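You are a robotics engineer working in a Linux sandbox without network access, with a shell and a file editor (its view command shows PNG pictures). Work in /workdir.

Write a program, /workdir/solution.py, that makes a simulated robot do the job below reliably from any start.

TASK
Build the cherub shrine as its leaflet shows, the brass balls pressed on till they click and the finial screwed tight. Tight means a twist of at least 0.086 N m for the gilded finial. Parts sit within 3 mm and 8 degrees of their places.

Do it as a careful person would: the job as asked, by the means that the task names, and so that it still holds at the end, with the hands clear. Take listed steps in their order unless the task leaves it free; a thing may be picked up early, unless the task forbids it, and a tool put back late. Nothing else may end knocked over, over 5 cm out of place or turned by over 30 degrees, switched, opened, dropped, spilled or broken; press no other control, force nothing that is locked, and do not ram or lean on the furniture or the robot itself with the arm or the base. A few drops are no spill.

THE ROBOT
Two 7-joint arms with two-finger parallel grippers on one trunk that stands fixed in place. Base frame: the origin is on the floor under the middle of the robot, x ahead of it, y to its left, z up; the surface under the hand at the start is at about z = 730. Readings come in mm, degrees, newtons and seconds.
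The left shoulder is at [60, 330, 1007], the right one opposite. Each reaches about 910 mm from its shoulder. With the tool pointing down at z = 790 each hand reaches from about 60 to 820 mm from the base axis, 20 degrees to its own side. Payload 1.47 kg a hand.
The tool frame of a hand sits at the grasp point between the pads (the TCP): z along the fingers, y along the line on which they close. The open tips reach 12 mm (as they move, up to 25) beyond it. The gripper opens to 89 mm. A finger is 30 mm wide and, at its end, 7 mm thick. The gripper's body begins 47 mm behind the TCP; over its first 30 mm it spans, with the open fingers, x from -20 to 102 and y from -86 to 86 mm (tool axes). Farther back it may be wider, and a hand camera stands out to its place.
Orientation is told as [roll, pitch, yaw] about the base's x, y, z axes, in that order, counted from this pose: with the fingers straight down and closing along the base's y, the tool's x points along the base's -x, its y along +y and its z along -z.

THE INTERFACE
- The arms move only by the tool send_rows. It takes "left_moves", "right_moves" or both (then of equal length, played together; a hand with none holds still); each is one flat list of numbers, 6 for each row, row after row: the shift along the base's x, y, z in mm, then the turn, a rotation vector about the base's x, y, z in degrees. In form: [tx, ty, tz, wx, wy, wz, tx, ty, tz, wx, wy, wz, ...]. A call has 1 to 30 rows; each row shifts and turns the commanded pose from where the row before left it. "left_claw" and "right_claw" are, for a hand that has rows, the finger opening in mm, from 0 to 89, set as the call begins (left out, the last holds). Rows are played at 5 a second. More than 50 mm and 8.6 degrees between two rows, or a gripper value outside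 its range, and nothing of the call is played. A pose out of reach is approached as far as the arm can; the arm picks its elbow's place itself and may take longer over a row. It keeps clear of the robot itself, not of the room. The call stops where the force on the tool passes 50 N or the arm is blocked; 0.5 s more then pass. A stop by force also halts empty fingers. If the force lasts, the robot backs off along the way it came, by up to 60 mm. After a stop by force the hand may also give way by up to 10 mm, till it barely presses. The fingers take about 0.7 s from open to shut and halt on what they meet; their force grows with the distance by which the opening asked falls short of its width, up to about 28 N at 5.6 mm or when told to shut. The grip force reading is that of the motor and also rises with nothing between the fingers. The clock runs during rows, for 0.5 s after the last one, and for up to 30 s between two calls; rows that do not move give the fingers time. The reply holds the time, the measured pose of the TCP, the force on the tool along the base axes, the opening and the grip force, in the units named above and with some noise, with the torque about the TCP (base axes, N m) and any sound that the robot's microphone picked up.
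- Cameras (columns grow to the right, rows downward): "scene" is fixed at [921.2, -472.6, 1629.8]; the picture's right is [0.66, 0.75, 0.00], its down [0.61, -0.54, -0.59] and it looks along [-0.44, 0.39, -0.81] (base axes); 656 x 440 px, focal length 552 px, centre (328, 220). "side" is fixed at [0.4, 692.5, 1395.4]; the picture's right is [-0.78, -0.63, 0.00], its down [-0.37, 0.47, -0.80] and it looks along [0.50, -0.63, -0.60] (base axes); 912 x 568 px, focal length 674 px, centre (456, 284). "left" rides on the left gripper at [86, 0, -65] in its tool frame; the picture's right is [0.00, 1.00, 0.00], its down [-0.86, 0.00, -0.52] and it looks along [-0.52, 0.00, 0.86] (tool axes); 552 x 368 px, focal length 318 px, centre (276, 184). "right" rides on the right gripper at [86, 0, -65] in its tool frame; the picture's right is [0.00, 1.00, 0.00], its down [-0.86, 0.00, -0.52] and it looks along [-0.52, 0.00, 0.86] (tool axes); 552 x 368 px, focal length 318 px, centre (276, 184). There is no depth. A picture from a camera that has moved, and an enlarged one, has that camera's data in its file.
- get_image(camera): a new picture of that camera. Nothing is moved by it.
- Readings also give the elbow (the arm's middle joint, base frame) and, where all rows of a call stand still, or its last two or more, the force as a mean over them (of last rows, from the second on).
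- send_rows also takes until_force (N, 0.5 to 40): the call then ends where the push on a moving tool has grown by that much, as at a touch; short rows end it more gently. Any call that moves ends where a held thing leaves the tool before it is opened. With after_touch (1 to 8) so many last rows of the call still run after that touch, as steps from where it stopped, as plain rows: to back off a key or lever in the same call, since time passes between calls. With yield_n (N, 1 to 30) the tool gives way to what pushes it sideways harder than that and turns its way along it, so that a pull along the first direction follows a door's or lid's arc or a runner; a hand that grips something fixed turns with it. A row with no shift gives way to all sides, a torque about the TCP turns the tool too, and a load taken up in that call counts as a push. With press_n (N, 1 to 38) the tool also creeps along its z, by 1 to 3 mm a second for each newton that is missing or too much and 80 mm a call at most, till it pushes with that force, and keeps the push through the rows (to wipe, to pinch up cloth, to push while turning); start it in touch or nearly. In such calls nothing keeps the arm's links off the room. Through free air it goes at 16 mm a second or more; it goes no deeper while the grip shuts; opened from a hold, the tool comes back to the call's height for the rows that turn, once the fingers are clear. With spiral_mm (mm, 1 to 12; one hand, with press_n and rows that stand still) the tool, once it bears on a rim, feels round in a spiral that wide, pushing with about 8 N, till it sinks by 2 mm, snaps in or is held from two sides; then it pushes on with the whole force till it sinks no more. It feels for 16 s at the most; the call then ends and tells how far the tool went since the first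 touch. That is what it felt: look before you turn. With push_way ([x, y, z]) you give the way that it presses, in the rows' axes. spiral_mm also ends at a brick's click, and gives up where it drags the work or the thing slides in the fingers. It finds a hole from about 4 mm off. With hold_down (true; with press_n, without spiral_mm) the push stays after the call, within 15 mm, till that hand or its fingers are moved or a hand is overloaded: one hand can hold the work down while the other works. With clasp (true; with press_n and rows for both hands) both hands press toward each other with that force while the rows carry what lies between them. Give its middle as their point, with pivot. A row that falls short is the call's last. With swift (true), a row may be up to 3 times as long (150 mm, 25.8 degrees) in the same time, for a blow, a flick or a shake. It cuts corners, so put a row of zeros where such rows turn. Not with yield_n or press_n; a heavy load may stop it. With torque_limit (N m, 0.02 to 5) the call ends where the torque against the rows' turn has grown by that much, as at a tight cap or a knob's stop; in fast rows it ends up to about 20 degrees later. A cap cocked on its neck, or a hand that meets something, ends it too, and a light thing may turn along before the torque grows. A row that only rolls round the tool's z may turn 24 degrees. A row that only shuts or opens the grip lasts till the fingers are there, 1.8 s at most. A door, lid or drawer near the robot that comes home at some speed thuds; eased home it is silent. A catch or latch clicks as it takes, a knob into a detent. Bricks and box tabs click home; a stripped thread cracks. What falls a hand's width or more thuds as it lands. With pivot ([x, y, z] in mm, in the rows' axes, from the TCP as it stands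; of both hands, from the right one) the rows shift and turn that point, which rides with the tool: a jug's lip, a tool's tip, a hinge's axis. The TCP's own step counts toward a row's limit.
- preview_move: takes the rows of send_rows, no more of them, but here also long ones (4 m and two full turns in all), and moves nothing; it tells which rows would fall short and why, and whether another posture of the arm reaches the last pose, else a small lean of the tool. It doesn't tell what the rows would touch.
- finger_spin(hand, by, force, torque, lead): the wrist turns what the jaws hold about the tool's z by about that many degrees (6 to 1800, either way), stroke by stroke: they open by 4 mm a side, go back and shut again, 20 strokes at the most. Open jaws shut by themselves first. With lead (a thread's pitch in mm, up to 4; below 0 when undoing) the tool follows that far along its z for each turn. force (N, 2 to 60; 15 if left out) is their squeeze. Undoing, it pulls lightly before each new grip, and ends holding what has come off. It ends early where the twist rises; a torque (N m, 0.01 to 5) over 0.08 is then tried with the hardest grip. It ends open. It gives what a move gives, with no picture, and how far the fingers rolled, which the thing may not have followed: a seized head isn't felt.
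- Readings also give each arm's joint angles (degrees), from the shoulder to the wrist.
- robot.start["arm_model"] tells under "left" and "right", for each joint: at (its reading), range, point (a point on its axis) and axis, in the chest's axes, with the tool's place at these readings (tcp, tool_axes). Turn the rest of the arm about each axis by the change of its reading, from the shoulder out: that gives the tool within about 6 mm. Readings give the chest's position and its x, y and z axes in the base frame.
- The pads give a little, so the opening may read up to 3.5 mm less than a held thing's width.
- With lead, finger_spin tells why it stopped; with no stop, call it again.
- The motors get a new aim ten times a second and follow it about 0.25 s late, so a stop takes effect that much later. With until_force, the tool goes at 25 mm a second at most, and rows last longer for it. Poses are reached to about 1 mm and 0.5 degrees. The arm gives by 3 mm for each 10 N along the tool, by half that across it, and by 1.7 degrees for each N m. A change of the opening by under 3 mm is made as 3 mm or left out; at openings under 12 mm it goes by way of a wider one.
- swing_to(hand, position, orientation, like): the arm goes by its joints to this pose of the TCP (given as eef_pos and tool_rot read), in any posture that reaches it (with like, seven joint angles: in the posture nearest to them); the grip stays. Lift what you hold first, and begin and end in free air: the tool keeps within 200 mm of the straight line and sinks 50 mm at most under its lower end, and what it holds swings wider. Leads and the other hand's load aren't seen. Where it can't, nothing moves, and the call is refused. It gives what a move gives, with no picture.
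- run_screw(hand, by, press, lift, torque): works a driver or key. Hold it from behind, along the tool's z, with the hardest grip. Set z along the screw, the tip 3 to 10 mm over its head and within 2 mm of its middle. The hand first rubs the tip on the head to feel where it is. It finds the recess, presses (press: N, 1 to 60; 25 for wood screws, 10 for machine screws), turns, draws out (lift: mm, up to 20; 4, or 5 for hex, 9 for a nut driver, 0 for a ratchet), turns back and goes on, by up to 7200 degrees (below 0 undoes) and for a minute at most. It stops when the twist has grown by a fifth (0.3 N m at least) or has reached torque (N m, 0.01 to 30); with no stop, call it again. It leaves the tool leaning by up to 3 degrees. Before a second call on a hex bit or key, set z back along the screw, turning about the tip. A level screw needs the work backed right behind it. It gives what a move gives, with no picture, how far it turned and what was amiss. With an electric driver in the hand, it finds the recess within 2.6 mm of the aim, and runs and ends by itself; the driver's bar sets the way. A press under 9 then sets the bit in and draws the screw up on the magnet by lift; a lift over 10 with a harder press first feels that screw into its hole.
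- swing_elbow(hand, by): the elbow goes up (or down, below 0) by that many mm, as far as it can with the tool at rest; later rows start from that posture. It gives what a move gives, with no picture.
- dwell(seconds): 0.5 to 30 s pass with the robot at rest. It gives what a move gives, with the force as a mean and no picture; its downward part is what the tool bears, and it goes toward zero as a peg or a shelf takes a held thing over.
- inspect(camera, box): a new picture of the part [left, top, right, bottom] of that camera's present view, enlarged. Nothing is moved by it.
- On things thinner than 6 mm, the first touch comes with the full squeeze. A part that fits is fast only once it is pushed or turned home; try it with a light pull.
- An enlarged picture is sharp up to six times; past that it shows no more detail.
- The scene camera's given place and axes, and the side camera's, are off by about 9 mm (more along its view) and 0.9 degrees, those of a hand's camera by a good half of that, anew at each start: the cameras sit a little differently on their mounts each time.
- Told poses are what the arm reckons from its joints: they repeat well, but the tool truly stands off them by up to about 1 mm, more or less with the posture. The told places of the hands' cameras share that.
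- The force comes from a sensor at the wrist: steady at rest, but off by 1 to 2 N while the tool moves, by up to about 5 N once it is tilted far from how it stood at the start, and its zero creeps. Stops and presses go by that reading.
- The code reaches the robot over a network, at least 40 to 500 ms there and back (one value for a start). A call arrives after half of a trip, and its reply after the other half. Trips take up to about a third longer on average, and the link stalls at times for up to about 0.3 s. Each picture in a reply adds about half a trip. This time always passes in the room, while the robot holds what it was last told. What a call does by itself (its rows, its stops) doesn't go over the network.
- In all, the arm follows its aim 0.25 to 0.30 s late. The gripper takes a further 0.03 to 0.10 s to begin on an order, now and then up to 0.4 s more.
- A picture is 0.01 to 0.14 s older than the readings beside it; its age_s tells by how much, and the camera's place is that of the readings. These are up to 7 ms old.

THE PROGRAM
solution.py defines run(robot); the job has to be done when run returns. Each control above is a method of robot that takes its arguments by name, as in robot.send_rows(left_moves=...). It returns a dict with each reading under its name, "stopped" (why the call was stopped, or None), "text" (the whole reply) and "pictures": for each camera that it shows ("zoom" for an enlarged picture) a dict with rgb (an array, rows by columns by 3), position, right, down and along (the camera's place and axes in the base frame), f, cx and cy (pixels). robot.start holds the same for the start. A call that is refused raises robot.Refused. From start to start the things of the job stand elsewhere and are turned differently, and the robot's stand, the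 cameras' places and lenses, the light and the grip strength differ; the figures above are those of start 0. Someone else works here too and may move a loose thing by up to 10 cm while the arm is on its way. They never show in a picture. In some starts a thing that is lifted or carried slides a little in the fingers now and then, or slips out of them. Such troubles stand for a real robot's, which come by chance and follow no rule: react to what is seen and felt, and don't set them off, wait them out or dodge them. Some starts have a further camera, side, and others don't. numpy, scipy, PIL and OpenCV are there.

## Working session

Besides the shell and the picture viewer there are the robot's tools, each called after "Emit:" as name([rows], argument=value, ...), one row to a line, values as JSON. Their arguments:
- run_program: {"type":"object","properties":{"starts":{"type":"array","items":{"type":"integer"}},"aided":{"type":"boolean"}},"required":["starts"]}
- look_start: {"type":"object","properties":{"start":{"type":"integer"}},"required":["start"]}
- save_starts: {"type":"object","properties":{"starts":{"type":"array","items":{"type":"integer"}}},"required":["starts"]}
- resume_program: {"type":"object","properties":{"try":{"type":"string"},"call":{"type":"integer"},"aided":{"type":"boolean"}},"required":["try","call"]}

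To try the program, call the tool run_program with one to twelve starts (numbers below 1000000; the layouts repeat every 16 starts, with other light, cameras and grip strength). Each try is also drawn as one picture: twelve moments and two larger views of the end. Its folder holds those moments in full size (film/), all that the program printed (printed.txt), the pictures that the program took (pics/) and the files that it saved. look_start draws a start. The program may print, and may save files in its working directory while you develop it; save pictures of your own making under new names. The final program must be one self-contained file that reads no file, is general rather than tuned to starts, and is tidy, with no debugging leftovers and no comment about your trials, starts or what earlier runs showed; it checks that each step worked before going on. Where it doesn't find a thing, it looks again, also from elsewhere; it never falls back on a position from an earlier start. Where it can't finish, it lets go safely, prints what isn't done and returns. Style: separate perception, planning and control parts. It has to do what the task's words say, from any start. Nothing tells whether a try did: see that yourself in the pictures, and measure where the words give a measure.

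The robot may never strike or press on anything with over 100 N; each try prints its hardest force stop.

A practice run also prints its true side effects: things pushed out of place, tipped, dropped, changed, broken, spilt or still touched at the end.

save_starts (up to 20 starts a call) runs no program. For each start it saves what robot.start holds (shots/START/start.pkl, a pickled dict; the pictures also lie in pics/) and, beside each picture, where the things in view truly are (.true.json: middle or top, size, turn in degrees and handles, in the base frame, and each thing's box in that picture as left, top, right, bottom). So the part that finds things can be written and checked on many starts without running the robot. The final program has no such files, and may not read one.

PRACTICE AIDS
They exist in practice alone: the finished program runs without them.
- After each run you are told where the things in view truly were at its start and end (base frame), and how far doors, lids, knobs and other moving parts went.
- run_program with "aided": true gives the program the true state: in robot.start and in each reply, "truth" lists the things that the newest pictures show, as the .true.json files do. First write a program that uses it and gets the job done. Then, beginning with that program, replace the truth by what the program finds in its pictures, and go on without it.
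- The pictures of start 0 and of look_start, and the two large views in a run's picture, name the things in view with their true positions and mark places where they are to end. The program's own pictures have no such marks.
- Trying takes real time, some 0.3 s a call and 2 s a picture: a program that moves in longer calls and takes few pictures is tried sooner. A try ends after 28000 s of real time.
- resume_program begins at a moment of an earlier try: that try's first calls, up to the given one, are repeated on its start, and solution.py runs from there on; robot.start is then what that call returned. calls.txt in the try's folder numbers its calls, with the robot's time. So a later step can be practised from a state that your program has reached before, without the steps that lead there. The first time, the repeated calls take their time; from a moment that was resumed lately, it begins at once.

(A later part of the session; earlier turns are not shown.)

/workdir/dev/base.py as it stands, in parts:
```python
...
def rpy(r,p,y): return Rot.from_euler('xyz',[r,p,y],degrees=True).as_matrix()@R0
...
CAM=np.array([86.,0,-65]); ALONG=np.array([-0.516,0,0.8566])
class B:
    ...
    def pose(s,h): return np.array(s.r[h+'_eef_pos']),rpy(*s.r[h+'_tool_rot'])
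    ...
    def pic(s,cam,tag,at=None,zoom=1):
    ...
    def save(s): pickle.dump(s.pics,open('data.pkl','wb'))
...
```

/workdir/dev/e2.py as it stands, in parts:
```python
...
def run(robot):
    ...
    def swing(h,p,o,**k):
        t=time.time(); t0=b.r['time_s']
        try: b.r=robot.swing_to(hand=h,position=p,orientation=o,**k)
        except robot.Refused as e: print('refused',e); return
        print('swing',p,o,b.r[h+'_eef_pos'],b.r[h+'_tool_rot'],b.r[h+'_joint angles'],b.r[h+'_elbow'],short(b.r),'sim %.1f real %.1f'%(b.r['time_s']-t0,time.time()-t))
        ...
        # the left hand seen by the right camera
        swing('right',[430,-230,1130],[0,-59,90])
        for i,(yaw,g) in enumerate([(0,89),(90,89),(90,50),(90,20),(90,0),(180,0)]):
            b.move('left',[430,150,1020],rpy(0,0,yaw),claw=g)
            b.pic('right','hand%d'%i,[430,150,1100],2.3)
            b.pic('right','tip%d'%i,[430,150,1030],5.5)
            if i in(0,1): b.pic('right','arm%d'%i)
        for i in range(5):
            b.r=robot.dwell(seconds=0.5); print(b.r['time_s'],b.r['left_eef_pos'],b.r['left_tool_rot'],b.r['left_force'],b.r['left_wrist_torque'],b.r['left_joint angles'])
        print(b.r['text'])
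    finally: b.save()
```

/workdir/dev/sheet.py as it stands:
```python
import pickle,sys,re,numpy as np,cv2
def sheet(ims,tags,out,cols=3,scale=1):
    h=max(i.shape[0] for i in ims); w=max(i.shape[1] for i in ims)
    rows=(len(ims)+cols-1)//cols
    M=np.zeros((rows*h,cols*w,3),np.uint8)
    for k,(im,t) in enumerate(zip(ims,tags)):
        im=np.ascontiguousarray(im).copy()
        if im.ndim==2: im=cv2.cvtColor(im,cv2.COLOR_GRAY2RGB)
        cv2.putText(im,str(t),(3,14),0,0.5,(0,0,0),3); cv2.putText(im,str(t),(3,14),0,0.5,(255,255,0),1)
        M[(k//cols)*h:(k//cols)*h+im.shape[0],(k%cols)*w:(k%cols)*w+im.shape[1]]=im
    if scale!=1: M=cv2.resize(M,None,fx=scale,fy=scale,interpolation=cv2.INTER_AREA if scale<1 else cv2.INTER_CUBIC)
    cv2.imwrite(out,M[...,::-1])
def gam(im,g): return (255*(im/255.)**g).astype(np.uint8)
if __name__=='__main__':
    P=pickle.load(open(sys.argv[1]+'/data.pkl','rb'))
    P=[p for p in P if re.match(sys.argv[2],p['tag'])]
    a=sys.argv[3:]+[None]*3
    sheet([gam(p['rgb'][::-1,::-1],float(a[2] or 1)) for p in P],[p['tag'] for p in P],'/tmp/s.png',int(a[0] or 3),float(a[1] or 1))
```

View /tmp/s.png

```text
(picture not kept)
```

```bash
cd /workdir; df -h . /tmp | cat
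cat > dev/e3.py <<'E'
def both(b,goals,claw=None):
    rows={};n=1
    for h,(p,R) in goals.items():
        p0,Rc=b.pose(h); d=np.array(p)-p0; w=Rot.from_matrix(R@Rc.T).as_rotvec(degrees=True)
        rows[h]=np.r_[d,w]; n=max(n,int(max(np.linalg.norm(d)/45,np.linalg.norm(w)/8))+1)
    a={h+'_moves':[float(x) for x in r/n]*n+[0.]*6 for h,r in rows.items()}
    if claw is not None: a.update({h+'_claw':claw for h in rows})
    b.r=b.robot.send_rows(**a)
    print([np.round(b.pose(h)[0]-goals[h][0]).tolist() for h in goals],b.r['stopped'])
def tile(b,h,tag,box):
    p=dict(b.robot.inspect(camera=h,box=box)['pictures']['zoom']); p['tag']=tag; p['cam']=h; p['box']=box
    p['read']={k:v for k,v in b.r.items() if k not in('pictures','text','truth')}; b.pics.append(p)
def run(robot):
    b=B(robot); t0=time.time()
    pan=[t for t in robot.start['truth'] if t['name']=='cherub panel'][0]['centre']
    bx,by=pan[0]-122,pan[1]+300
    def goal(cx,cy,ax,yaw=0,z=1140):
        pitch=31-np.degrees(np.arctan2(ax-cx,z-740)); R=rpy(0,pitch,yaw)
        return np.array([cx,cy,z])-R@CAM,R
    try:
        far=min(bx,490)
        for i,(cx,ax,yl,yr) in enumerate([(bx-180,bx-40,370,-120),(bx-180,bx-40,120,-370),(far,bx+170,120,-400),(far,bx+170,420,-120)]):
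            both(b,{'left':goal(cx,by+yl,ax),'right':goal(cx,by+yr,ax)})
            for h in('left','right'):
                for k,box in enumerate([[0,0,276,184],[276,0,552,184],[0,184,276,368],[276,184,552,368]]): tile(b,h,'sv%d%s%d'%(i,h[0],k),box)
        both(b,{'left':goal(400,by+330,640,-35),'right':goal(400,by-330,640,35)},claw=25)
        for h in('left','right'):
            tile(b,h,'fc'+h[0],[150,200,402,368]); tile(b,h,'rot0'+h[0],[92,0,460,245])
        both(b,{'left':goal(450,by+90,640,70),'right':goal(450,by-130,640,-70)},claw=89)
        for h in('left','right'):
            tile(b,h,'rot1'+h[0],[92,0,460,245])
        b.pic('scene','scene')
    finally: b.save()
    print('real',time.time()-t0)
E
cat dev/base.py dev/e3.py > solution.py
```

```text
Filesystem      Size  Used Avail Use% Mounted on
/dev/vda        252G  1.6G   80G   2% /
/dev/vda        252G  1.6G   80G   2% /
```

Emit:
run_program(starts=[0,1,2,3,4,5,10,11], aided=true)

```text
start 0: the program ran to its end; ended at 42 s after 45 calls; force stops 0; side effects: none; picture: runs/005_start0/film.png
truly, at the start (base frame, mm): black plinth middle [530.0, -47.0, 777.0], turned -27.0 degrees; turned leg middle [350.0, -2.0, 757.0], turned -106.0 degrees; turned leg middle [401.0, 126.0, 757.0], turned 95.0 degrees; turned leg middle [485.0, 315.0, 757.0], turned 76.0 degrees; turned leg middle [287.0, 326.0, 740.0], turned 85.0 degrees; black deck middle [458.0, 214.0, 757.0], turned 164.0 degrees; gilded timer case middle [636.0, 278.0, 816.0], turned -100.0 degrees; cherub panel middle [608.0, -349.0, 807.0], turned -91.0 degrees; resin wing middle [603.0, -221.0, 775.0], turned -91.0 degrees; candle cup middle [565.0, -245.0, 753.0], turned 52.0 degrees; little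 candle middle [345.0, -230.0, 766.0], turned 93.0 degrees; resin wing middle [533.0, -220.0, 775.0], turned -91.0 degrees; candle cup middle [378.0, -85.0, 753.0], turned -155.0 degrees; little candle middle [519.0, -403.0, 766.0], turned 27.0 degrees; halo cog middle [618.0, 161.0, 748.0], turned 108.0 degrees; oval medallion middle [531.0, -338.0, 764.0], turned -91.0 degrees
truly, at the end (base frame, mm): black plinth middle [530.0, -47.0, 777.0], turned -27.0 degrees; turned leg middle [350.0, -2.0, 757.0], turned -106.0 degrees; turned leg middle [401.0, 126.0, 757.0], turned 95.0 degrees; turned leg middle [485.0, 315.0, 757.0], turned 76.0 degrees; turned leg middle [287.0, 326.0, 740.0], turned 85.0 degrees; black deck middle [458.0, 214.0, 757.0], turned 164.0 degrees; gilded timer case middle [636.0, 278.0, 816.0], turned -100.0 degrees; cherub panel middle [608.0, -349.0, 807.0], turned -91.0 degrees; resin wing middle [603.0, -221.0, 775.0], turned -91.0 degrees; candle cup middle [565.0, -245.0, 753.0], turned 52.0 degrees; little candle middle [345.0, -230.0, 766.0], turned 93.0 degrees; resin wing middle [533.0, -220.0, 775.0], turned -91.0 degrees; candle cup middle [378.0, -85.0, 753.0], turned -155.0 degrees; little candle middle [519.0, -403.0, 766.0], turned 27.0 degrees; halo cog middle [618.0, 161.0, 748.0], turned 108.0 degrees; oval medallion middle [531.0, -338.0, 764.0], turned -91.0 degrees
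[[-0.0, -0.0, -0.0], [-0.0, -0.0, -0.0]] None
[[0.0, -0.0, -0.0], [1.0, 1.0, -0.0]] None
[[-0.0, 1.0, 0.0], [-0.0, -1.0, 1.0]] None
[[-0.0, -1.0, 0.0], [0.0, -0.0, -0.0]] None
[[-0.0, 0.0, -0.0], [-0.0, 1.0, 0.0]] None
[[0.0, 0.0, -1.0], [0.0, 1.0, -0.0]] None
real 54.25973653793335

start 1: the program ran to its end; ended at 31 s after 45 calls; force stops 0; side effects: none; picture: runs/005_start1/film.png
truly, at the start (base frame, mm): black plinth middle [525.0, 50.0, 777.0], turned -90.0 degrees; turned leg middle [539.0, 387.0, 757.0], turned -4.0 degrees; turned leg middle [440.0, 404.0, 757.0], turned -154.0 degrees; turned leg middle [372.0, 104.0, 757.0], turned -66.0 degrees; turned leg middle [573.0, 212.0, 757.0], turned -30.0 degrees; black deck middle [446.0, 289.0, 757.0], turned 10.0 degrees; gilded timer case middle [634.0, 394.0, 816.0], turned 62.0 degrees; cherub panel middle [617.0, -250.0, 807.0], turned -90.0 degrees; resin wing middle [610.0, -122.0, 775.0], turned -90.0 degrees; candle cup middle [611.0, -346.0, 742.0], turned 98.0 degrees; little candle middle [346.0, -170.0, 766.0], turned -177.0 degrees; resin wing middle [540.0, -122.0, 775.0], turned -90.0 degrees; candle cup middle [391.0, -1.0, 753.0], turned 172.0 degrees; little candle middle [466.0, -137.0, 766.0], turned 149.0 degrees; halo cog middle [632.0, 161.0, 748.0], turned 159.0 degrees; oval medallion middle [540.0, -240.0, 764.0], turned -90.0 degrees
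truly, at the end (base frame, mm): black plinth middle [525.0, 50.0, 777.0], turned -90.0 degrees; turned leg middle [539.0, 387.0, 757.0], turned -4.0 degrees; turned leg middle [440.0, 404.0, 757.0], turned -154.0 degrees; turned leg middle [372.0, 104.0, 757.0], turned -66.0 degrees; turned leg middle [573.0, 212.0, 757.0], turned -30.0 degrees; black deck middle [446.0, 289.0, 757.0], turned 10.0 degrees; gilded timer case middle [634.0, 394.0, 816.0], turned 62.0 degrees; cherub panel middle [617.0, -250.0, 807.0], turned -90.0 degrees; resin wing middle [610.0, -122.0, 775.0], turned -90.0 degrees; candle cup middle [611.0, -346.0, 742.0], turned 98.0 degrees; little candle middle [346.0, -170.0, 766.0], turned -177.0 degrees; resin wing middle [540.0, -122.0, 775.0], turned -90.0 degrees; candle cup middle [391.0, -1.0, 753.0], turned 172.0 degrees; little candle middle [466.0, -137.0, 766.0], turned 149.0 degrees; halo cog middle [632.0, 161.0, 748.0], turned 159.0 degrees; oval medallion middle [540.0, -240.0, 764.0], turned -90.0 degrees
[[0.0, 0.0, 0.0], [-1.0, -0.0, 0.0]] None
[[1.0, 0.0, -0.0], [0.0, 1.0, -0.0]] None
[[-1.0, -0.0, -0.0], [1.0, -0.0, 0.0]] None
[[-1.0, 0.0, 1.0], [-0.0, -0.0, -0.0]] None
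[[2.0, -1.0, -0.0], [-0.0, -0.0, 0.0]] None
[[1.0, 0.0, 1.0], [1.0, 0.0, 0.0]] None
real 44.13613724708557

start 2: the program ran to its end; ended at 41 s after 45 calls; force stops 0; side effects: none; picture: runs/005_start2/film.png
truly, at the start (base frame, mm): black plinth middle [475.0, -100.0, 777.0], turned -90.0 degrees; turned leg middle [342.0, -36.0, 757.0], turned -154.0 degrees; turned leg middle [429.0, 247.0, 757.0], turned -162.0 degrees; turned leg middle [289.0, -44.0, 757.0], turned 175.0 degrees; turned leg middle [309.0, 305.0, 740.0], turned -7.0 degrees; black deck middle [324.0, 97.0, 757.0], turned 175.0 degrees; gilded timer case middle [599.0, 206.0, 816.0], turned 100.0 degrees; cherub panel middle [567.0, -400.0, 807.0], turned -90.0 degrees; resin wing middle [560.0, -272.0, 775.0], turned -90.0 degrees; candle cup middle [448.0, -504.0, 742.0], turned 99.0 degrees; little candle middle [333.0, -378.0, 766.0], turned -18.0 degrees; resin wing middle [490.0, -272.0, 775.0], turned -90.0 degrees; candle cup middle [629.0, -446.0, 742.0], turned 32.0 degrees; little candle middle [341.0, -101.0, 766.0], turned 8.0 degrees; halo cog middle [354.0, 244.0, 748.0], turned 175.0 degrees; oval medallion middle [490.0, -390.0, 764.0], turned -90.0 degrees
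truly, at the end (base frame, mm): black plinth middle [475.0, -100.0, 777.0], turned -90.0 degrees; turned leg middle [342.0, -36.0, 757.0], turned -154.0 degrees; turned leg middle [429.0, 247.0, 757.0], turned -162.0 degrees; turned leg middle [289.0, -44.0, 757.0], turned 175.0 degrees; turned leg middle [309.0, 305.0, 740.0], turned -7.0 degrees; black deck middle [324.0, 97.0, 757.0], turned 175.0 degrees; gilded timer case middle [599.0, 206.0, 816.0], turned 100.0 degrees; cherub panel middle [567.0, -400.0, 807.0], turned -90.0 degrees; resin wing middle [560.0, -272.0, 775.0], turned -90.0 degrees; candle cup middle [448.0, -504.0, 742.0], turned 99.0 degrees; little candle middle [333.0, -378.0, 766.0], turned -18.0 degrees; resin wing middle [490.0, -272.0, 775.0], turned -90.0 degrees; candle cup middle [629.0, -446.0, 742.0], turned 32.0 degrees; little candle middle [341.0, -101.0, 766.0], turned 8.0 degrees; halo cog middle [354.0, 244.0, 748.0], turned 175.0 degrees; oval medallion middle [490.0, -390.0, 764.0], turned -90.0 degrees
[[-1.0, -0.0, -0.0], [-1.0, 0.0, 0.0]] None
[[0.0, 0.0, 0.0], [-0.0, -0.0, -0.0]] None
[[0.0, 0.0, 0.0], [0.0, 0.0, -1.0]] None
[[0.0, -0.0, -0.0], [0.0, 1.0, 1.0]] None
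[[0.0, 0.0, -0.0], [-0.0, -1.0, -1.0]] None
[[0.0, -0.0, -1.0], [0.0, -0.0, 1.0]] None
real 50.213573694229126

start 3: the program ran to its end; ended at 23 s after 45 calls; force stops 0; side effects: none; picture: runs/005_start3/film.png
truly, at the start (base frame, mm): black plinth middle [575.0, 50.0, 777.0], turned -90.0 degrees; turned leg middle [400.0, 467.0, 740.0], turned 177.0 degrees; turned leg middle [404.0, 361.0, 757.0], turned -43.0 degrees; turned leg middle [346.0, 110.0, 740.0], turned 89.0 degrees; turned leg middle [376.0, 201.0, 757.0], turned 137.0 degrees; black deck middle [495.0, 417.0, 757.0], turned -88.0 degrees; gilded timer case middle [815.0, 352.0, 755.0], turned 79.0 degrees; cherub panel middle [667.0, -250.0, 807.0], turned -90.0 degrees; resin wing middle [660.0, -122.0, 775.0], turned -90.0 degrees; candle cup middle [481.0, -220.0, 753.0], turned -33.0 degrees; little candle middle [416.0, -200.0, 766.0], turned 165.0 degrees; resin wing middle [590.0, -122.0, 775.0], turned -90.0 degrees; candle cup middle [466.0, -349.0, 742.0], turned 28.0 degrees; little candle middle [647.0, -354.0, 737.0], turned -180.0 degrees; halo cog middle [376.0, 281.0, 748.0], turned -108.0 degrees; oval medallion middle [590.0, -240.0, 764.0], turned -90.0 degrees
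truly, at the end (base frame, mm): black plinth middle [575.0, 50.0, 777.0], turned -90.0 degrees; turned leg middle [400.0, 467.0, 740.0], turned 177.0 degrees; turned leg middle [404.0, 361.0, 757.0], turned -43.0 degrees; turned leg middle [346.0, 110.0, 740.0], turned 89.0 degrees; turned leg middle [376.0, 201.0, 757.0], turned 137.0 degrees; black deck middle [495.0, 417.0, 757.0], turned -88.0 degrees; gilded timer case middle [815.0, 352.0, 755.0], turned 79.0 degrees; cherub panel middle [667.0, -250.0, 807.0], turned -90.0 degrees; resin wing middle [660.0, -122.0, 775.0], turned -90.0 degrees; candle cup middle [481.0, -220.0, 753.0], turned -33.0 degrees; little candle middle [416.0, -200.0, 766.0], turned 165.0 degrees; resin wing middle [590.0, -122.0, 775.0], turned -90.0 degrees; candle cup middle [466.0, -349.0, 742.0], turned 28.0 degrees; little candle middle [647.0, -354.0, 737.0], turned -180.0 degrees; halo cog middle [376.0, 281.0, 748.0], turned -108.0 degrees; oval medallion middle [590.0, -240.0, 764.0], turned -90.0 degrees
[[-0.0, 0.0, 0.0], [-1.0, 1.0, 0.0]] None
[[0.0, -0.0, 0.0], [0.0, -2.0, -0.0]] None
[[1.0, 1.0, 0.0], [1.0, 0.0, -1.0]] None
[[-0.0, -2.0, 0.0], [-1.0, 0.0, 1.0]] None
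[[-1.0, 1.0, -0.0], [-0.0, -0.0, -1.0]] None
[[0.0, 2.0, -1.0], [1.0, 1.0, 1.0]] None
real 34.55188798904419

start 4: the program ran to its end; ended at 41 s after 45 calls; force stops 0; side effects: none; picture: runs/005_start4/film.png
truly, at the start (base frame, mm): black plinth middle [620.0, -19.0, 777.0], turned -169.0 degrees; turned leg middle [656.0, 394.0, 741.0], turned 3.0 degrees; turned leg middle [443.0, 237.0, 740.0], turned 90.0 degrees; turned leg middle [601.0, 159.0, 757.0], turned -171.0 degrees; turned leg middle [477.0, 282.0, 757.0], turned 1.0 degrees; black deck middle [591.0, 299.0, 757.0], turned -8.0 degrees; gilded timer case middle [738.0, 199.0, 816.0], turned -1.0 degrees; cherub panel middle [767.0, -300.0, 807.0], turned -90.0 degrees; resin wing middle [760.0, -172.0, 775.0], turned -90.0 degrees; candle cup middle [798.0, -175.0, 753.0], turned -127.0 degrees; little candle middle [630.0, -206.0, 766.0], turned -23.0 degrees; resin wing middle [690.0, -172.0, 775.0], turned -90.0 degrees; candle cup middle [549.0, -411.0, 742.0], turned 100.0 degrees; little candle middle [510.0, -195.0, 766.0], turned 80.0 degrees; halo cog middle [790.0, 90.0, 748.0], turned 83.0 degrees; oval medallion middle [690.0, -290.0, 764.0], turned -90.0 degrees
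truly, at the end (base frame, mm): black plinth middle [620.0, -19.0, 777.0], turned -169.0 degrees; turned leg middle [656.0, 394.0, 741.0], turned 3.0 degrees; turned leg middle [443.0, 237.0, 740.0], turned 90.0 degrees; turned leg middle [601.0, 159.0, 757.0], turned -171.0 degrees; turned leg middle [477.0, 282.0, 757.0], turned 1.0 degrees; black deck middle [591.0, 299.0, 757.0], turned -8.0 degrees; gilded timer case middle [738.0, 199.0, 816.0], turned -1.0 degrees; cherub panel middle [767.0, -300.0, 807.0], turned -90.0 degrees; resin wing middle [760.0, -172.0, 775.0], turned -90.0 degrees; candle cup middle [798.0, -175.0, 753.0], turned -127.0 degrees; little candle middle [630.0, -206.0, 766.0], turned -23.0 degrees; resin wing middle [690.0, -172.0, 775.0], turned -90.0 degrees; candle cup middle [549.0, -411.0, 742.0], turned 100.0 degrees; little candle middle [510.0, -195.0, 766.0], turned 80.0 degrees; halo cog middle [790.0, 90.0, 748.0], turned 83.0 degrees; oval medallion middle [690.0, -290.0, 764.0], turned -90.0 degrees
[[-0.0, 0.0, 0.0], [-0.0, -0.0, -1.0]] None
[[1.0, 0.0, 0.0], [-0.0, -0.0, 0.0]] None
[[-1.0, -0.0, 1.0], [0.0, -0.0, 0.0]] None
[[1.0, 0.0, -1.0], [1.0, 0.0, -0.0]] None
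[[-1.0, -0.0, 0.0], [-1.0, -0.0, -0.0]] None
[[0.0, 0.0, -1.0], [-0.0, -0.0, 0.0]] None
real 52.563573598861694

start 5: the program ran to its end; ended at 32 s after 45 calls; force stops 0; side effects: none; picture: runs/005_start5/film.png
truly, at the start (base frame, mm): black plinth middle [606.0, 28.0, 777.0], turned -10.0 degrees; turned leg middle [703.0, 243.0, 757.0], turned -168.0 degrees; turned leg middle [696.0, 197.0, 757.0], turned -44.0 degrees; turned leg middle [450.0, 99.0, 757.0], turned 73.0 degrees; turned leg middle [397.0, 408.0, 757.0], turned 30.0 degrees; black deck middle [513.0, 308.0, 757.0], turned -15.0 degrees; gilded timer case middle [591.0, 540.0, 755.0], turned -174.0 degrees; cherub panel middle [667.0, -250.0, 807.0], turned -90.0 degrees; resin wing middle [660.0, -122.0, 775.0], turned -90.0 degrees; candle cup middle [418.0, -37.0, 753.0], turned 135.0 degrees; little candle middle [558.0, -82.0, 766.0], turned 56.0 degrees; resin wing middle [590.0, -122.0, 775.0], turned -90.0 degrees; candle cup middle [426.0, 35.0, 753.0], turned -63.0 degrees; little candle middle [602.0, -293.0, 766.0], turned 7.0 degrees; halo cog middle [377.0, 177.0, 748.0], turned 85.0 degrees; oval medallion middle [590.0, -240.0, 764.0], turned -90.0 degrees
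truly, at the end (base frame, mm): black plinth middle [606.0, 28.0, 777.0], turned -10.0 degrees; turned leg middle [703.0, 243.0, 757.0], turned -168.0 degrees; turned leg middle [696.0, 197.0, 757.0], turned -44.0 degrees; turned leg middle [450.0, 99.0, 757.0], turned 73.0 degrees; turned leg middle [397.0, 408.0, 757.0], turned 30.0 degrees; black deck middle [513.0, 308.0, 757.0], turned -15.0 degrees; gilded timer case middle [591.0, 540.0, 755.0], turned -174.0 degrees; cherub panel middle [667.0, -250.0, 807.0], turned -90.0 degrees; resin wing middle [660.0, -122.0, 775.0], turned -90.0 degrees; candle cup middle [418.0, -37.0, 753.0], turned 135.0 degrees; little candle middle [558.0, -82.0, 766.0], turned 56.0 degrees; resin wing middle [590.0, -122.0, 775.0], turned -90.0 degrees; candle cup middle [426.0, 35.0, 753.0], turned -63.0 degrees; little candle middle [602.0, -293.0, 766.0], turned 7.0 degrees; halo cog middle [377.0, 177.0, 748.0], turned 85.0 degrees; oval medallion middle [590.0, -240.0, 764.0], turned -90.0 degrees
[[-0.0, 0.0, -0.0], [-0.0, -1.0, 0.0]] None
[[0.0, -0.0, 1.0], [-0.0, -0.0, -1.0]] None
[[1.0, -0.0, -0.0], [0.0, 1.0, 0.0]] None
[[-0.0, 1.0, 1.0], [0.0, -0.0, 0.0]] None
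[[0.0, -1.0, -1.0], [-0.0, 0.0, 0.0]] None
[[-0.0, 0.0, -0.0], [1.0, -0.0, -1.0]] None
real 40.60742974281311

start 10: the program ran to its end; ended at 27 s after 45 calls; force stops 0; side effects: none; picture: runs/005_start10/film.png
truly, at the start (base frame, mm): black plinth middle [478.0, 3.0, 777.0], turned -89.0 degrees; turned leg middle [358.0, 223.0, 757.0], turned -79.0 degrees; turned leg middle [355.0, 51.0, 757.0], turned -64.0 degrees; turned leg middle [636.0, 138.0, 757.0], turned -80.0 degrees; turned leg middle [440.0, 342.0, 757.0], turned 12.0 degrees; black deck middle [480.0, 225.0, 757.0], turned -90.0 degrees; gilded timer case middle [579.0, 489.0, 755.0], turned 179.0 degrees; cherub panel middle [617.0, -300.0, 807.0], turned -90.0 degrees; resin wing middle [610.0, -172.0, 775.0], turned -90.0 degrees; candle cup middle [502.0, -172.0, 753.0], turned -95.0 degrees; little candle middle [378.0, -97.0, 766.0], turned -50.0 degrees; resin wing middle [540.0, -172.0, 775.0], turned -90.0 degrees; candle cup middle [644.0, -211.0, 753.0], turned 81.0 degrees; little candle middle [570.0, -290.0, 766.0], turned -105.0 degrees; halo cog middle [590.0, 160.0, 748.0], turned -90.0 degrees; oval medallion middle [540.0, -290.0, 764.0], turned -90.0 degrees
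truly, at the end (base frame, mm): black plinth middle [478.0, 3.0, 777.0], turned -89.0 degrees; turned leg middle [358.0, 223.0, 757.0], turned -79.0 degrees; turned leg middle [355.0, 51.0, 757.0], turned -64.0 degrees; turned leg middle [636.0, 138.0, 757.0], turned -80.0 degrees; turned leg middle [440.0, 342.0, 757.0], turned 12.0 degrees; black deck middle [480.0, 225.0, 757.0], turned -90.0 degrees; gilded timer case middle [579.0, 489.0, 755.0], turned 179.0 degrees; cherub panel middle [617.0, -300.0, 807.0], turned -90.0 degrees; resin wing middle [610.0, -172.0, 775.0], turned -90.0 degrees; candle cup middle [502.0, -172.0, 753.0], turned -95.0 degrees; little candle middle [378.0, -97.0, 766.0], turned -50.0 degrees; resin wing middle [540.0, -172.0, 775.0], turned -90.0 degrees; candle cup middle [644.0, -211.0, 753.0], turned 81.0 degrees; little candle middle [570.0, -290.0, 766.0], turned -105.0 degrees; halo cog middle [590.0, 160.0, 748.0], turned -90.0 degrees; oval medallion middle [540.0, -290.0, 764.0], turned -90.0 degrees
[[-1.0, 0.0, -0.0], [-0.0, 0.0, -0.0]] None
[[1.0, -1.0, -0.0], [-0.0, -1.0, -0.0]] None
[[-1.0, 0.0, -0.0], [-0.0, 1.0, 0.0]] None
[[1.0, -1.0, 1.0], [-0.0, 0.0, -1.0]] None
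[[-0.0, 0.0, -1.0], [-1.0, -0.0, 0.0]] None
[[0.0, 1.0, 0.0], [0.0, 1.0, 0.0]] None
real 37.9005708694458

start 11: the program ran to its end; ended at 30 s after 45 calls; force stops 0; side effects: none; picture: runs/005_start11/film.png
truly, at the start (base frame, mm): black plinth middle [475.0, 100.0, 777.0], turned -90.0 degrees; turned leg middle [385.0, 435.0, 757.0], turned -176.0 degrees; turned leg middle [237.0, 340.0, 740.0], turned -90.0 degrees; turned leg middle [242.0, 248.0, 740.0], turned 88.0 degrees; turned leg middle [239.0, 389.0, 740.0], turned 91.0 degrees; black deck middle [430.0, 325.0, 757.0], turned -90.0 degrees; gilded timer case middle [598.0, 467.0, 816.0], turned 172.0 degrees; cherub panel middle [567.0, -200.0, 807.0], turned -90.0 degrees; resin wing middle [560.0, -72.0, 775.0], turned -90.0 degrees; candle cup middle [301.0, -103.0, 753.0], turned -31.0 degrees; little candle middle [582.0, 41.0, 766.0], turned -28.0 degrees; resin wing middle [490.0, -72.0, 775.0], turned -90.0 degrees; candle cup middle [307.0, -234.0, 753.0], turned -174.0 degrees; little candle middle [452.0, -293.0, 754.0], turned -83.0 degrees; halo cog middle [562.0, 260.0, 748.0], turned -94.0 degrees; oval medallion middle [490.0, -190.0, 764.0], turned -90.0 degrees
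truly, at the end (base frame, mm): black plinth middle [475.0, 100.0, 777.0], turned -90.0 degrees; turned leg middle [385.0, 435.0, 757.0], turned -176.0 degrees; turned leg middle [237.0, 340.0, 740.0], turned -90.0 degrees; turned leg middle [242.0, 248.0, 740.0], turned 88.0 degrees; turned leg middle [239.0, 389.0, 740.0], turned 91.0 degrees; black deck middle [430.0, 325.0, 757.0], turned -90.0 degrees; gilded timer case middle [598.0, 467.0, 816.0], turned 172.0 degrees; cherub panel middle [567.0, -200.0, 807.0], turned -90.0 degrees; resin wing middle [560.0, -72.0, 775.0], turned -90.0 degrees; candle cup middle [301.0, -103.0, 753.0], turned -31.0 degrees; little candle middle [582.0, 41.0, 766.0], turned -28.0 degrees; resin wing middle [490.0, -72.0, 775.0], turned -90.0 degrees; candle cup middle [307.0, -234.0, 753.0], turned -174.0 degrees; little candle middle [452.0, -293.0, 754.0], turned -83.0 degrees; halo cog middle [562.0, 260.0, 748.0], turned -94.0 degrees; oval medallion middle [490.0, -190.0, 764.0], turned -90.0 degrees
[[0.0, -0.0, 0.0], [-0.0, -0.0, 0.0]] None
[[-1.0, 48.0, -0.0], [1.0, 53.0, -0.0]] stopped in row 7 (right hand): the arm was blocked (forearm on something outside); the commanded pose is now the measured one
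[[1.0, 3.0, 1.0], [-0.0, -1.0, -0.0]] None
[[-0.0, 0.0, 1.0], [1.0, -0.0, 0.0]] None
[[-0.0, 0.0, -1.0], [-0.0, -0.0, -0.0]] None
[[0.0, 0.0, 1.0], [-0.0, -0.0, -0.0]] None
real 41.59439444541931
```

```bash
cd /workdir; for d in runs/*; do tail -n 8 $d/printed.txt | grep -E "^\[\[|^real" | tr '\n' ' ' | sed 's/\.0//g; s/None//g' | cut -c1-260; echo; done
```

```text
[[-0, -0, -0], [-0, -0, -0]]  [[0, -0, -0], [1, 1, -0]]  [[-0, 1, 0], [-0, -1, 1]]  [[-0, -1, 0], [0, -0, -0]]  [[-0, 0, -0], [-0, 1, 0]]  [[0, 0, -1], [0, 1, -0]]  real 54.25973653793335 

[[0, 0, 0], [-1, -0, 0]]  [[1, 0, -0], [0, 1, -0]]  [[-1, -0, -0], [1, -0, 0]]  [[-1, 0, 1], [-0, -0, -0]]  [[2, -1, -0], [-0, -0, 0]]  [[1, 0, 1], [1, 0, 0]]  real 44.13613724708557 

[[-1, 0, -0], [-0, 0, -0]]  [[1, -1, -0], [-0, -1, -0]]  [[-1, 0, -0], [-0, 1, 0]]  [[1, -1, 1], [-0, 0, -1]]  [[-0, 0, -1], [-1, -0, 0]]  [[0, 1, 0], [0, 1, 0]]  real 37.9005708694458 

[[0, -0, 0], [-0, -0, 0]]  [[-1, 48, -0], [1, 53, -0]] stopped in row 7 (right hand): the arm was blocked (forearm on something outside); the commanded pose is now the measured one [[1, 3, 1], [-0, -1, -0]]  [[-0, 0, 1], [1, -0, 0]]  [[-0, 0, -1], [-0, -0, -0]

[[-1, -0, -0], [-1, 0, 0]]  [[0, 0, 0], [-0, -0, -0]]  [[0, 0, 0], [0, 0, -1]]  [[0, -0, -0], [0, 1, 1]]  [[0, 0, -0], [-0, -1, -1]]  [[0, -0, -1], [0, -0, 1]]  real 50.213573694229126 

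[[-0, 0, 0], [-1, 1, 0]]  [[0, -0, 0], [0, -2, -0]]  [[1, 1, 0], [1, 0, -1]]  [[-0, -2, 0], [-1, 0, 1]]  [[-1, 1, -0], [-0, -0, -1]]  [[0, 2, -1], [1, 1, 1]]  real 34.55188798904419 

[[-0, 0, 0], [-0, -0, -1]]  [[1, 0, 0], [-0, -0, 0]]  [[-1, -0, 1], [0, -0, 0]]  [[1, 0, -1], [1, 0, -0]]  [[-1, -0, 0], [-1, -0, -0]]  [[0, 0, -1], [-0, -0, 0]]  real 52.563573598861694 

[[-0, 0, -0], [-0, -1, 0]]  [[0, -0, 1], [-0, -0, -1]]  [[1, -0, -0], [0, 1, 0]]  [[-0, 1, 1], [0, -0, 0]]  [[0, -1, -1], [-0, 0, 0]]  [[-0, 0, -0], [1, -0, -1]]  real 40.60742974281311 
```

```bash
cd /workdir; cat > /tmp/a.py <<'E'
import pickle,sys,numpy as np,cv2
sys.path.insert(0,'dev'); from sheet import *
for s in (11,3):
    P=pickle.load(open(f'runs/005_start{s}/data.pkl','rb'))
    for p in P:
        if p['tag'].endswith('r0') or p['tag'] in('rot0r','rot1r'): r=p['read']; print(s,p['tag'],r['right_eef_pos'],r['right_elbow'],r['right_joint angles'],r['left_elbow'])
for s in range(16):
    r=pickle.load(open(f'shots/{s}/start.pkl','rb')); print(s,r['right_elbow'],r['right_joint angles'],r['left_elbow'],r['left_joint angles'])
# top-down mosaics
ims=[]
for s in (11,3,2,4):
    P=[p for p in pickle.load(open(f'runs/005_start{s}/data.pkl','rb')) if p['tag'].startswith('sv')]
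    X,Y=np.meshgrid(np.arange(1000,100,-2.),np.arange(750,-950,-2.),indexing='ij')
    W=np.stack([X,Y,np.full_like(X,732)],-1); best=np.full(X.shape,1e9); M=np.zeros(X.shape+(3,),np.uint8)
    for p in P:
        d=W-p['position']; z=d@p['along']; a=(d@p['right'])/z; b=(d@p['down'])/z; u=p['cx']+p['f']*a-.5; v=p['cy']+p['f']*b-.5
        im=cv2.remap(p['rgb'],u.astype('f'),v.astype('f'),1)
        c=np.linalg.norm(d,axis=-1)+1000*((b>0.17)&(abs(a)>0.38)); ok=(u>=0)&(u<551)&(v>=0)&(v<367)&(c<best)
        M[ok]=im[ok]; best[ok]=c[ok]
    for y in range(-900,800,100): cv2.putText(M,str(y),((750-y)//2,445),0,.35,(255,0,0),1); M[425:,(750-y)//2]=255
    for x in range(200,1000,100): cv2.putText(M,str(x),(0,(1000-x)//2),0,.35,(255,0,0),1); M[(1000-x)//2,:30]=255
    ims.append(M)
sheet(ims,[11,3,2,4],'/tmp/s.png',2)
E
python3 /tmp/a.py
```

```text
11 sv0r0 [335.9, -20.5, 1059.0] [99.1, -336.9, 1302.0] [94.2, -8.8, -46.8, 107.4, 2.3, 86.4, -132.1] [-33.0, 468.1, 1254.0]
11 sv1r0 [336.7, -217.3, 1058.8] [66.8, -494.0, 1255.9] [79.7, -40.2, -43.0, 124.3, -17.8, 95.6, -134.3] [11.0, 463.0, 1269.2]
11 sv2r0 [520.7, -300.8, 1063.3] [148.8, -421.1, 1276.1] [109.9, -23.1, -91.3, 94.8, -20.4, 92.6, -159.5] [134.0, 282.7, 1291.1]
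11 sv3r0 [521.7, -20.5, 1063.7] [261.1, -311.1, 1225.9] [171.4, -37.7, -112.9, 68.2, -28.2, 99.3, -128.9] [141.0, 504.0, 1234.9]
11 rot0r [470.2, -180.7, 1074.9] [154.9, -458.9, 1258.0] [108.8, -35.5, -66.4, 106.3, -32.4, 89.8, -167.8] [138.0, 574.9, 1155.8]
11 rot1r [477.0, -104.6, 1066.5] [112.1, -335.9, 1299.9] [101.6, -6.3, -72.2, 102.9, -0.6, 78.0, -80.2] [120.1, 496.0, 1247.0]
3 sv0r0 [435.2, -68.9, 1058.9] [190.9, -373.0, 1270.9] [139.4, -25.6, -91.1, 95.0, -17.0, 92.7, -129.7] [61.4, 430.1, 1287.1]
3 sv1r0 [436.4, -321.7, 1058.8] [112.2, -505.9, 1241.9] [91.4, -41.4, -64.8, 108.6, -30.4, 101.5, -146.9] [102.0, 351.9, 1300.9]
3 sv2r0 [574.9, -350.0, 1072.0] [185.0, -473.9, 1235.0] [115.0, -39.1, -88.1, 86.1, -38.3, 95.8, -156.1] [166.1, 228.9, 1266.0]
3 sv3r0 [573.6, -69.5, 1073.2] [270.9, -338.9, 1217.0] [163.6, -41.7, -104.4, 67.5, -39.4, 98.8, -131.8] [159.0, 464.0, 1253.9]
3 rot0r [470.3, -231.0, 1074.3] [162.1, -505.9, 1224.1] [106.9, -47.1, -62.4, 108.0, -40.9, 96.4, -166.0] [125.0, 545.0, 1202.9]
3 rot1r [477.8, -153.9, 1067.7] [122.0, -399.0, 1290.0] [100.2, -19.3, -69.4, 106.1, -12.4, 80.0, -76.3] [114.2, 449.1, 1274.1]
0 [127.9, -498.1, 1243.0] [97.8, -42.1, -58.2, 113.3, -34.8, 91.7, -133.6] [54.9, 350.0, 1303.9] [39.5, -13.1, -13.7, 122.9, -3.3, 69.9, -152.7]
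1 [97.8, -399.9, 1293.8] [86.9, -19.6, -51.8, 112.4, -15.5, 80.2, -140.4] [22.0, 376.9, 1299.1] [37.9, -21.1, -15.3, 121.5, -5.6, 79.1, -155.7]
2 [81.9, -422.9, 1289.1] [74.2, -21.5, -61.1, 119.2, -19.6, 72.6, -159.0] [88.1, 312.0, 1303.1] [27.1, -3.7, 3.2, 117.6, 0.2, 66.0, -149.8]
3 [92.9, -536.1, 1219.0] [87.1, -49.8, -54.7, 127.5, -38.6, 87.5, -133.2] [130.9, 303.0, 1295.0] [5.1, 4.8, 23.3, 106.2, -2.1, 69.3, -150.9]
4 [80.0, -458.1, 1275.0] [81.2, -31.6, -48.2, 122.6, -23.4, 80.5, -138.3] [56.0, 349.3, 1304.1] [40.0, -12.7, -13.2, 112.8, -2.9, 79.6, -152.3]
5 [97.0, -306.0, 1300.8] [28.1, -1.6, 4.1, 112.7, 0.1, 69.0, -147.8] [17.8, 495.0, 1250.9] [65.2, -42.7, -36.5, 125.2, -23.8, 91.1, -143.8]
6 [51.1, -246.2, 1292.0] [-59.3, -22.6, 42.8, 127.1, 16.0, 70.7, 155.8] [73.0, 313.0, 1304.1] [34.1, -6.2, 7.6, 103.0, 0.8, 83.1, -138.5]
7 [62.9, -450.0, 1279.0] [69.7, -27.7, -57.9, 120.4, -23.9, 76.4, -159.0] [95.1, 307.0, 1302.1] [27.5, -2.0, 4.4, 113.1, 0.2, 68.9, -148.2]
8 [135.1, -303.0, 1294.2] [5.4, 5.6, 22.1, 105.3, -2.2, 69.5, -151.8] [54.0, 205.8, 1277.0] [-66.3, -28.8, 57.2, 127.7, 25.4, 70.8, 158.5]
9 [78.0, -456.2, 1276.1] [80.2, -31.1, -48.7, 125.5, -23.4, 77.3, -138.7] [44.0, 360.0, 1303.2] [38.8, -15.9, -14.7, 126.1, -4.2, 69.4, -153.9]
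10 [94.9, -514.8, 1237.2] [86.9, -43.9, -58.2, 125.8, -36.5, 83.0, -136.9] [35.9, 366.0, 1301.9] [38.7, -17.8, -14.6, 118.6, -4.4, 78.7, -154.3]
11 [95.8, -408.1, 1291.8] [86.2, -21.2, -51.0, 113.1, -16.6, 80.9, -140.1] [18.9, 380.1, 1297.8] [37.7, -21.9, -15.9, 124.2, -6.0, 77.1, -155.7]
12 [80.0, -322.0, 1304.0] [35.1, -6.1, -6.0, 119.5, -0.9, 66.6, -150.5] [117.8, 438.2, 1278.0] [94.6, -26.0, -70.2, 119.1, -25.8, 72.1, -145.0]
13 [86.1, -437.1, 1283.9] [81.8, -26.7, -50.4, 124.8, -21.1, 74.0, -139.3] [77.9, 328.0, 1303.9] [40.4, -7.0, -11.8, 120.1, -1.6, 66.9, -150.5]
14 [55.9, -492.9, 1256.1] [75.9, -40.2, -42.5, 122.4, -25.9, 89.5, -139.0] [59.1, 347.0, 1304.1] [39.4, -12.1, -13.5, 124.5, -3.0, 67.3, -152.6]
15 [155.0, -483.0, 1243.9] [105.0, -36.6, -86.5, 105.9, -37.3, 79.3, -152.6] [63.9, 343.1, 1304.0] [40.8, -10.9, -13.3, 115.3, -2.6, 75.5, -151.5]
```

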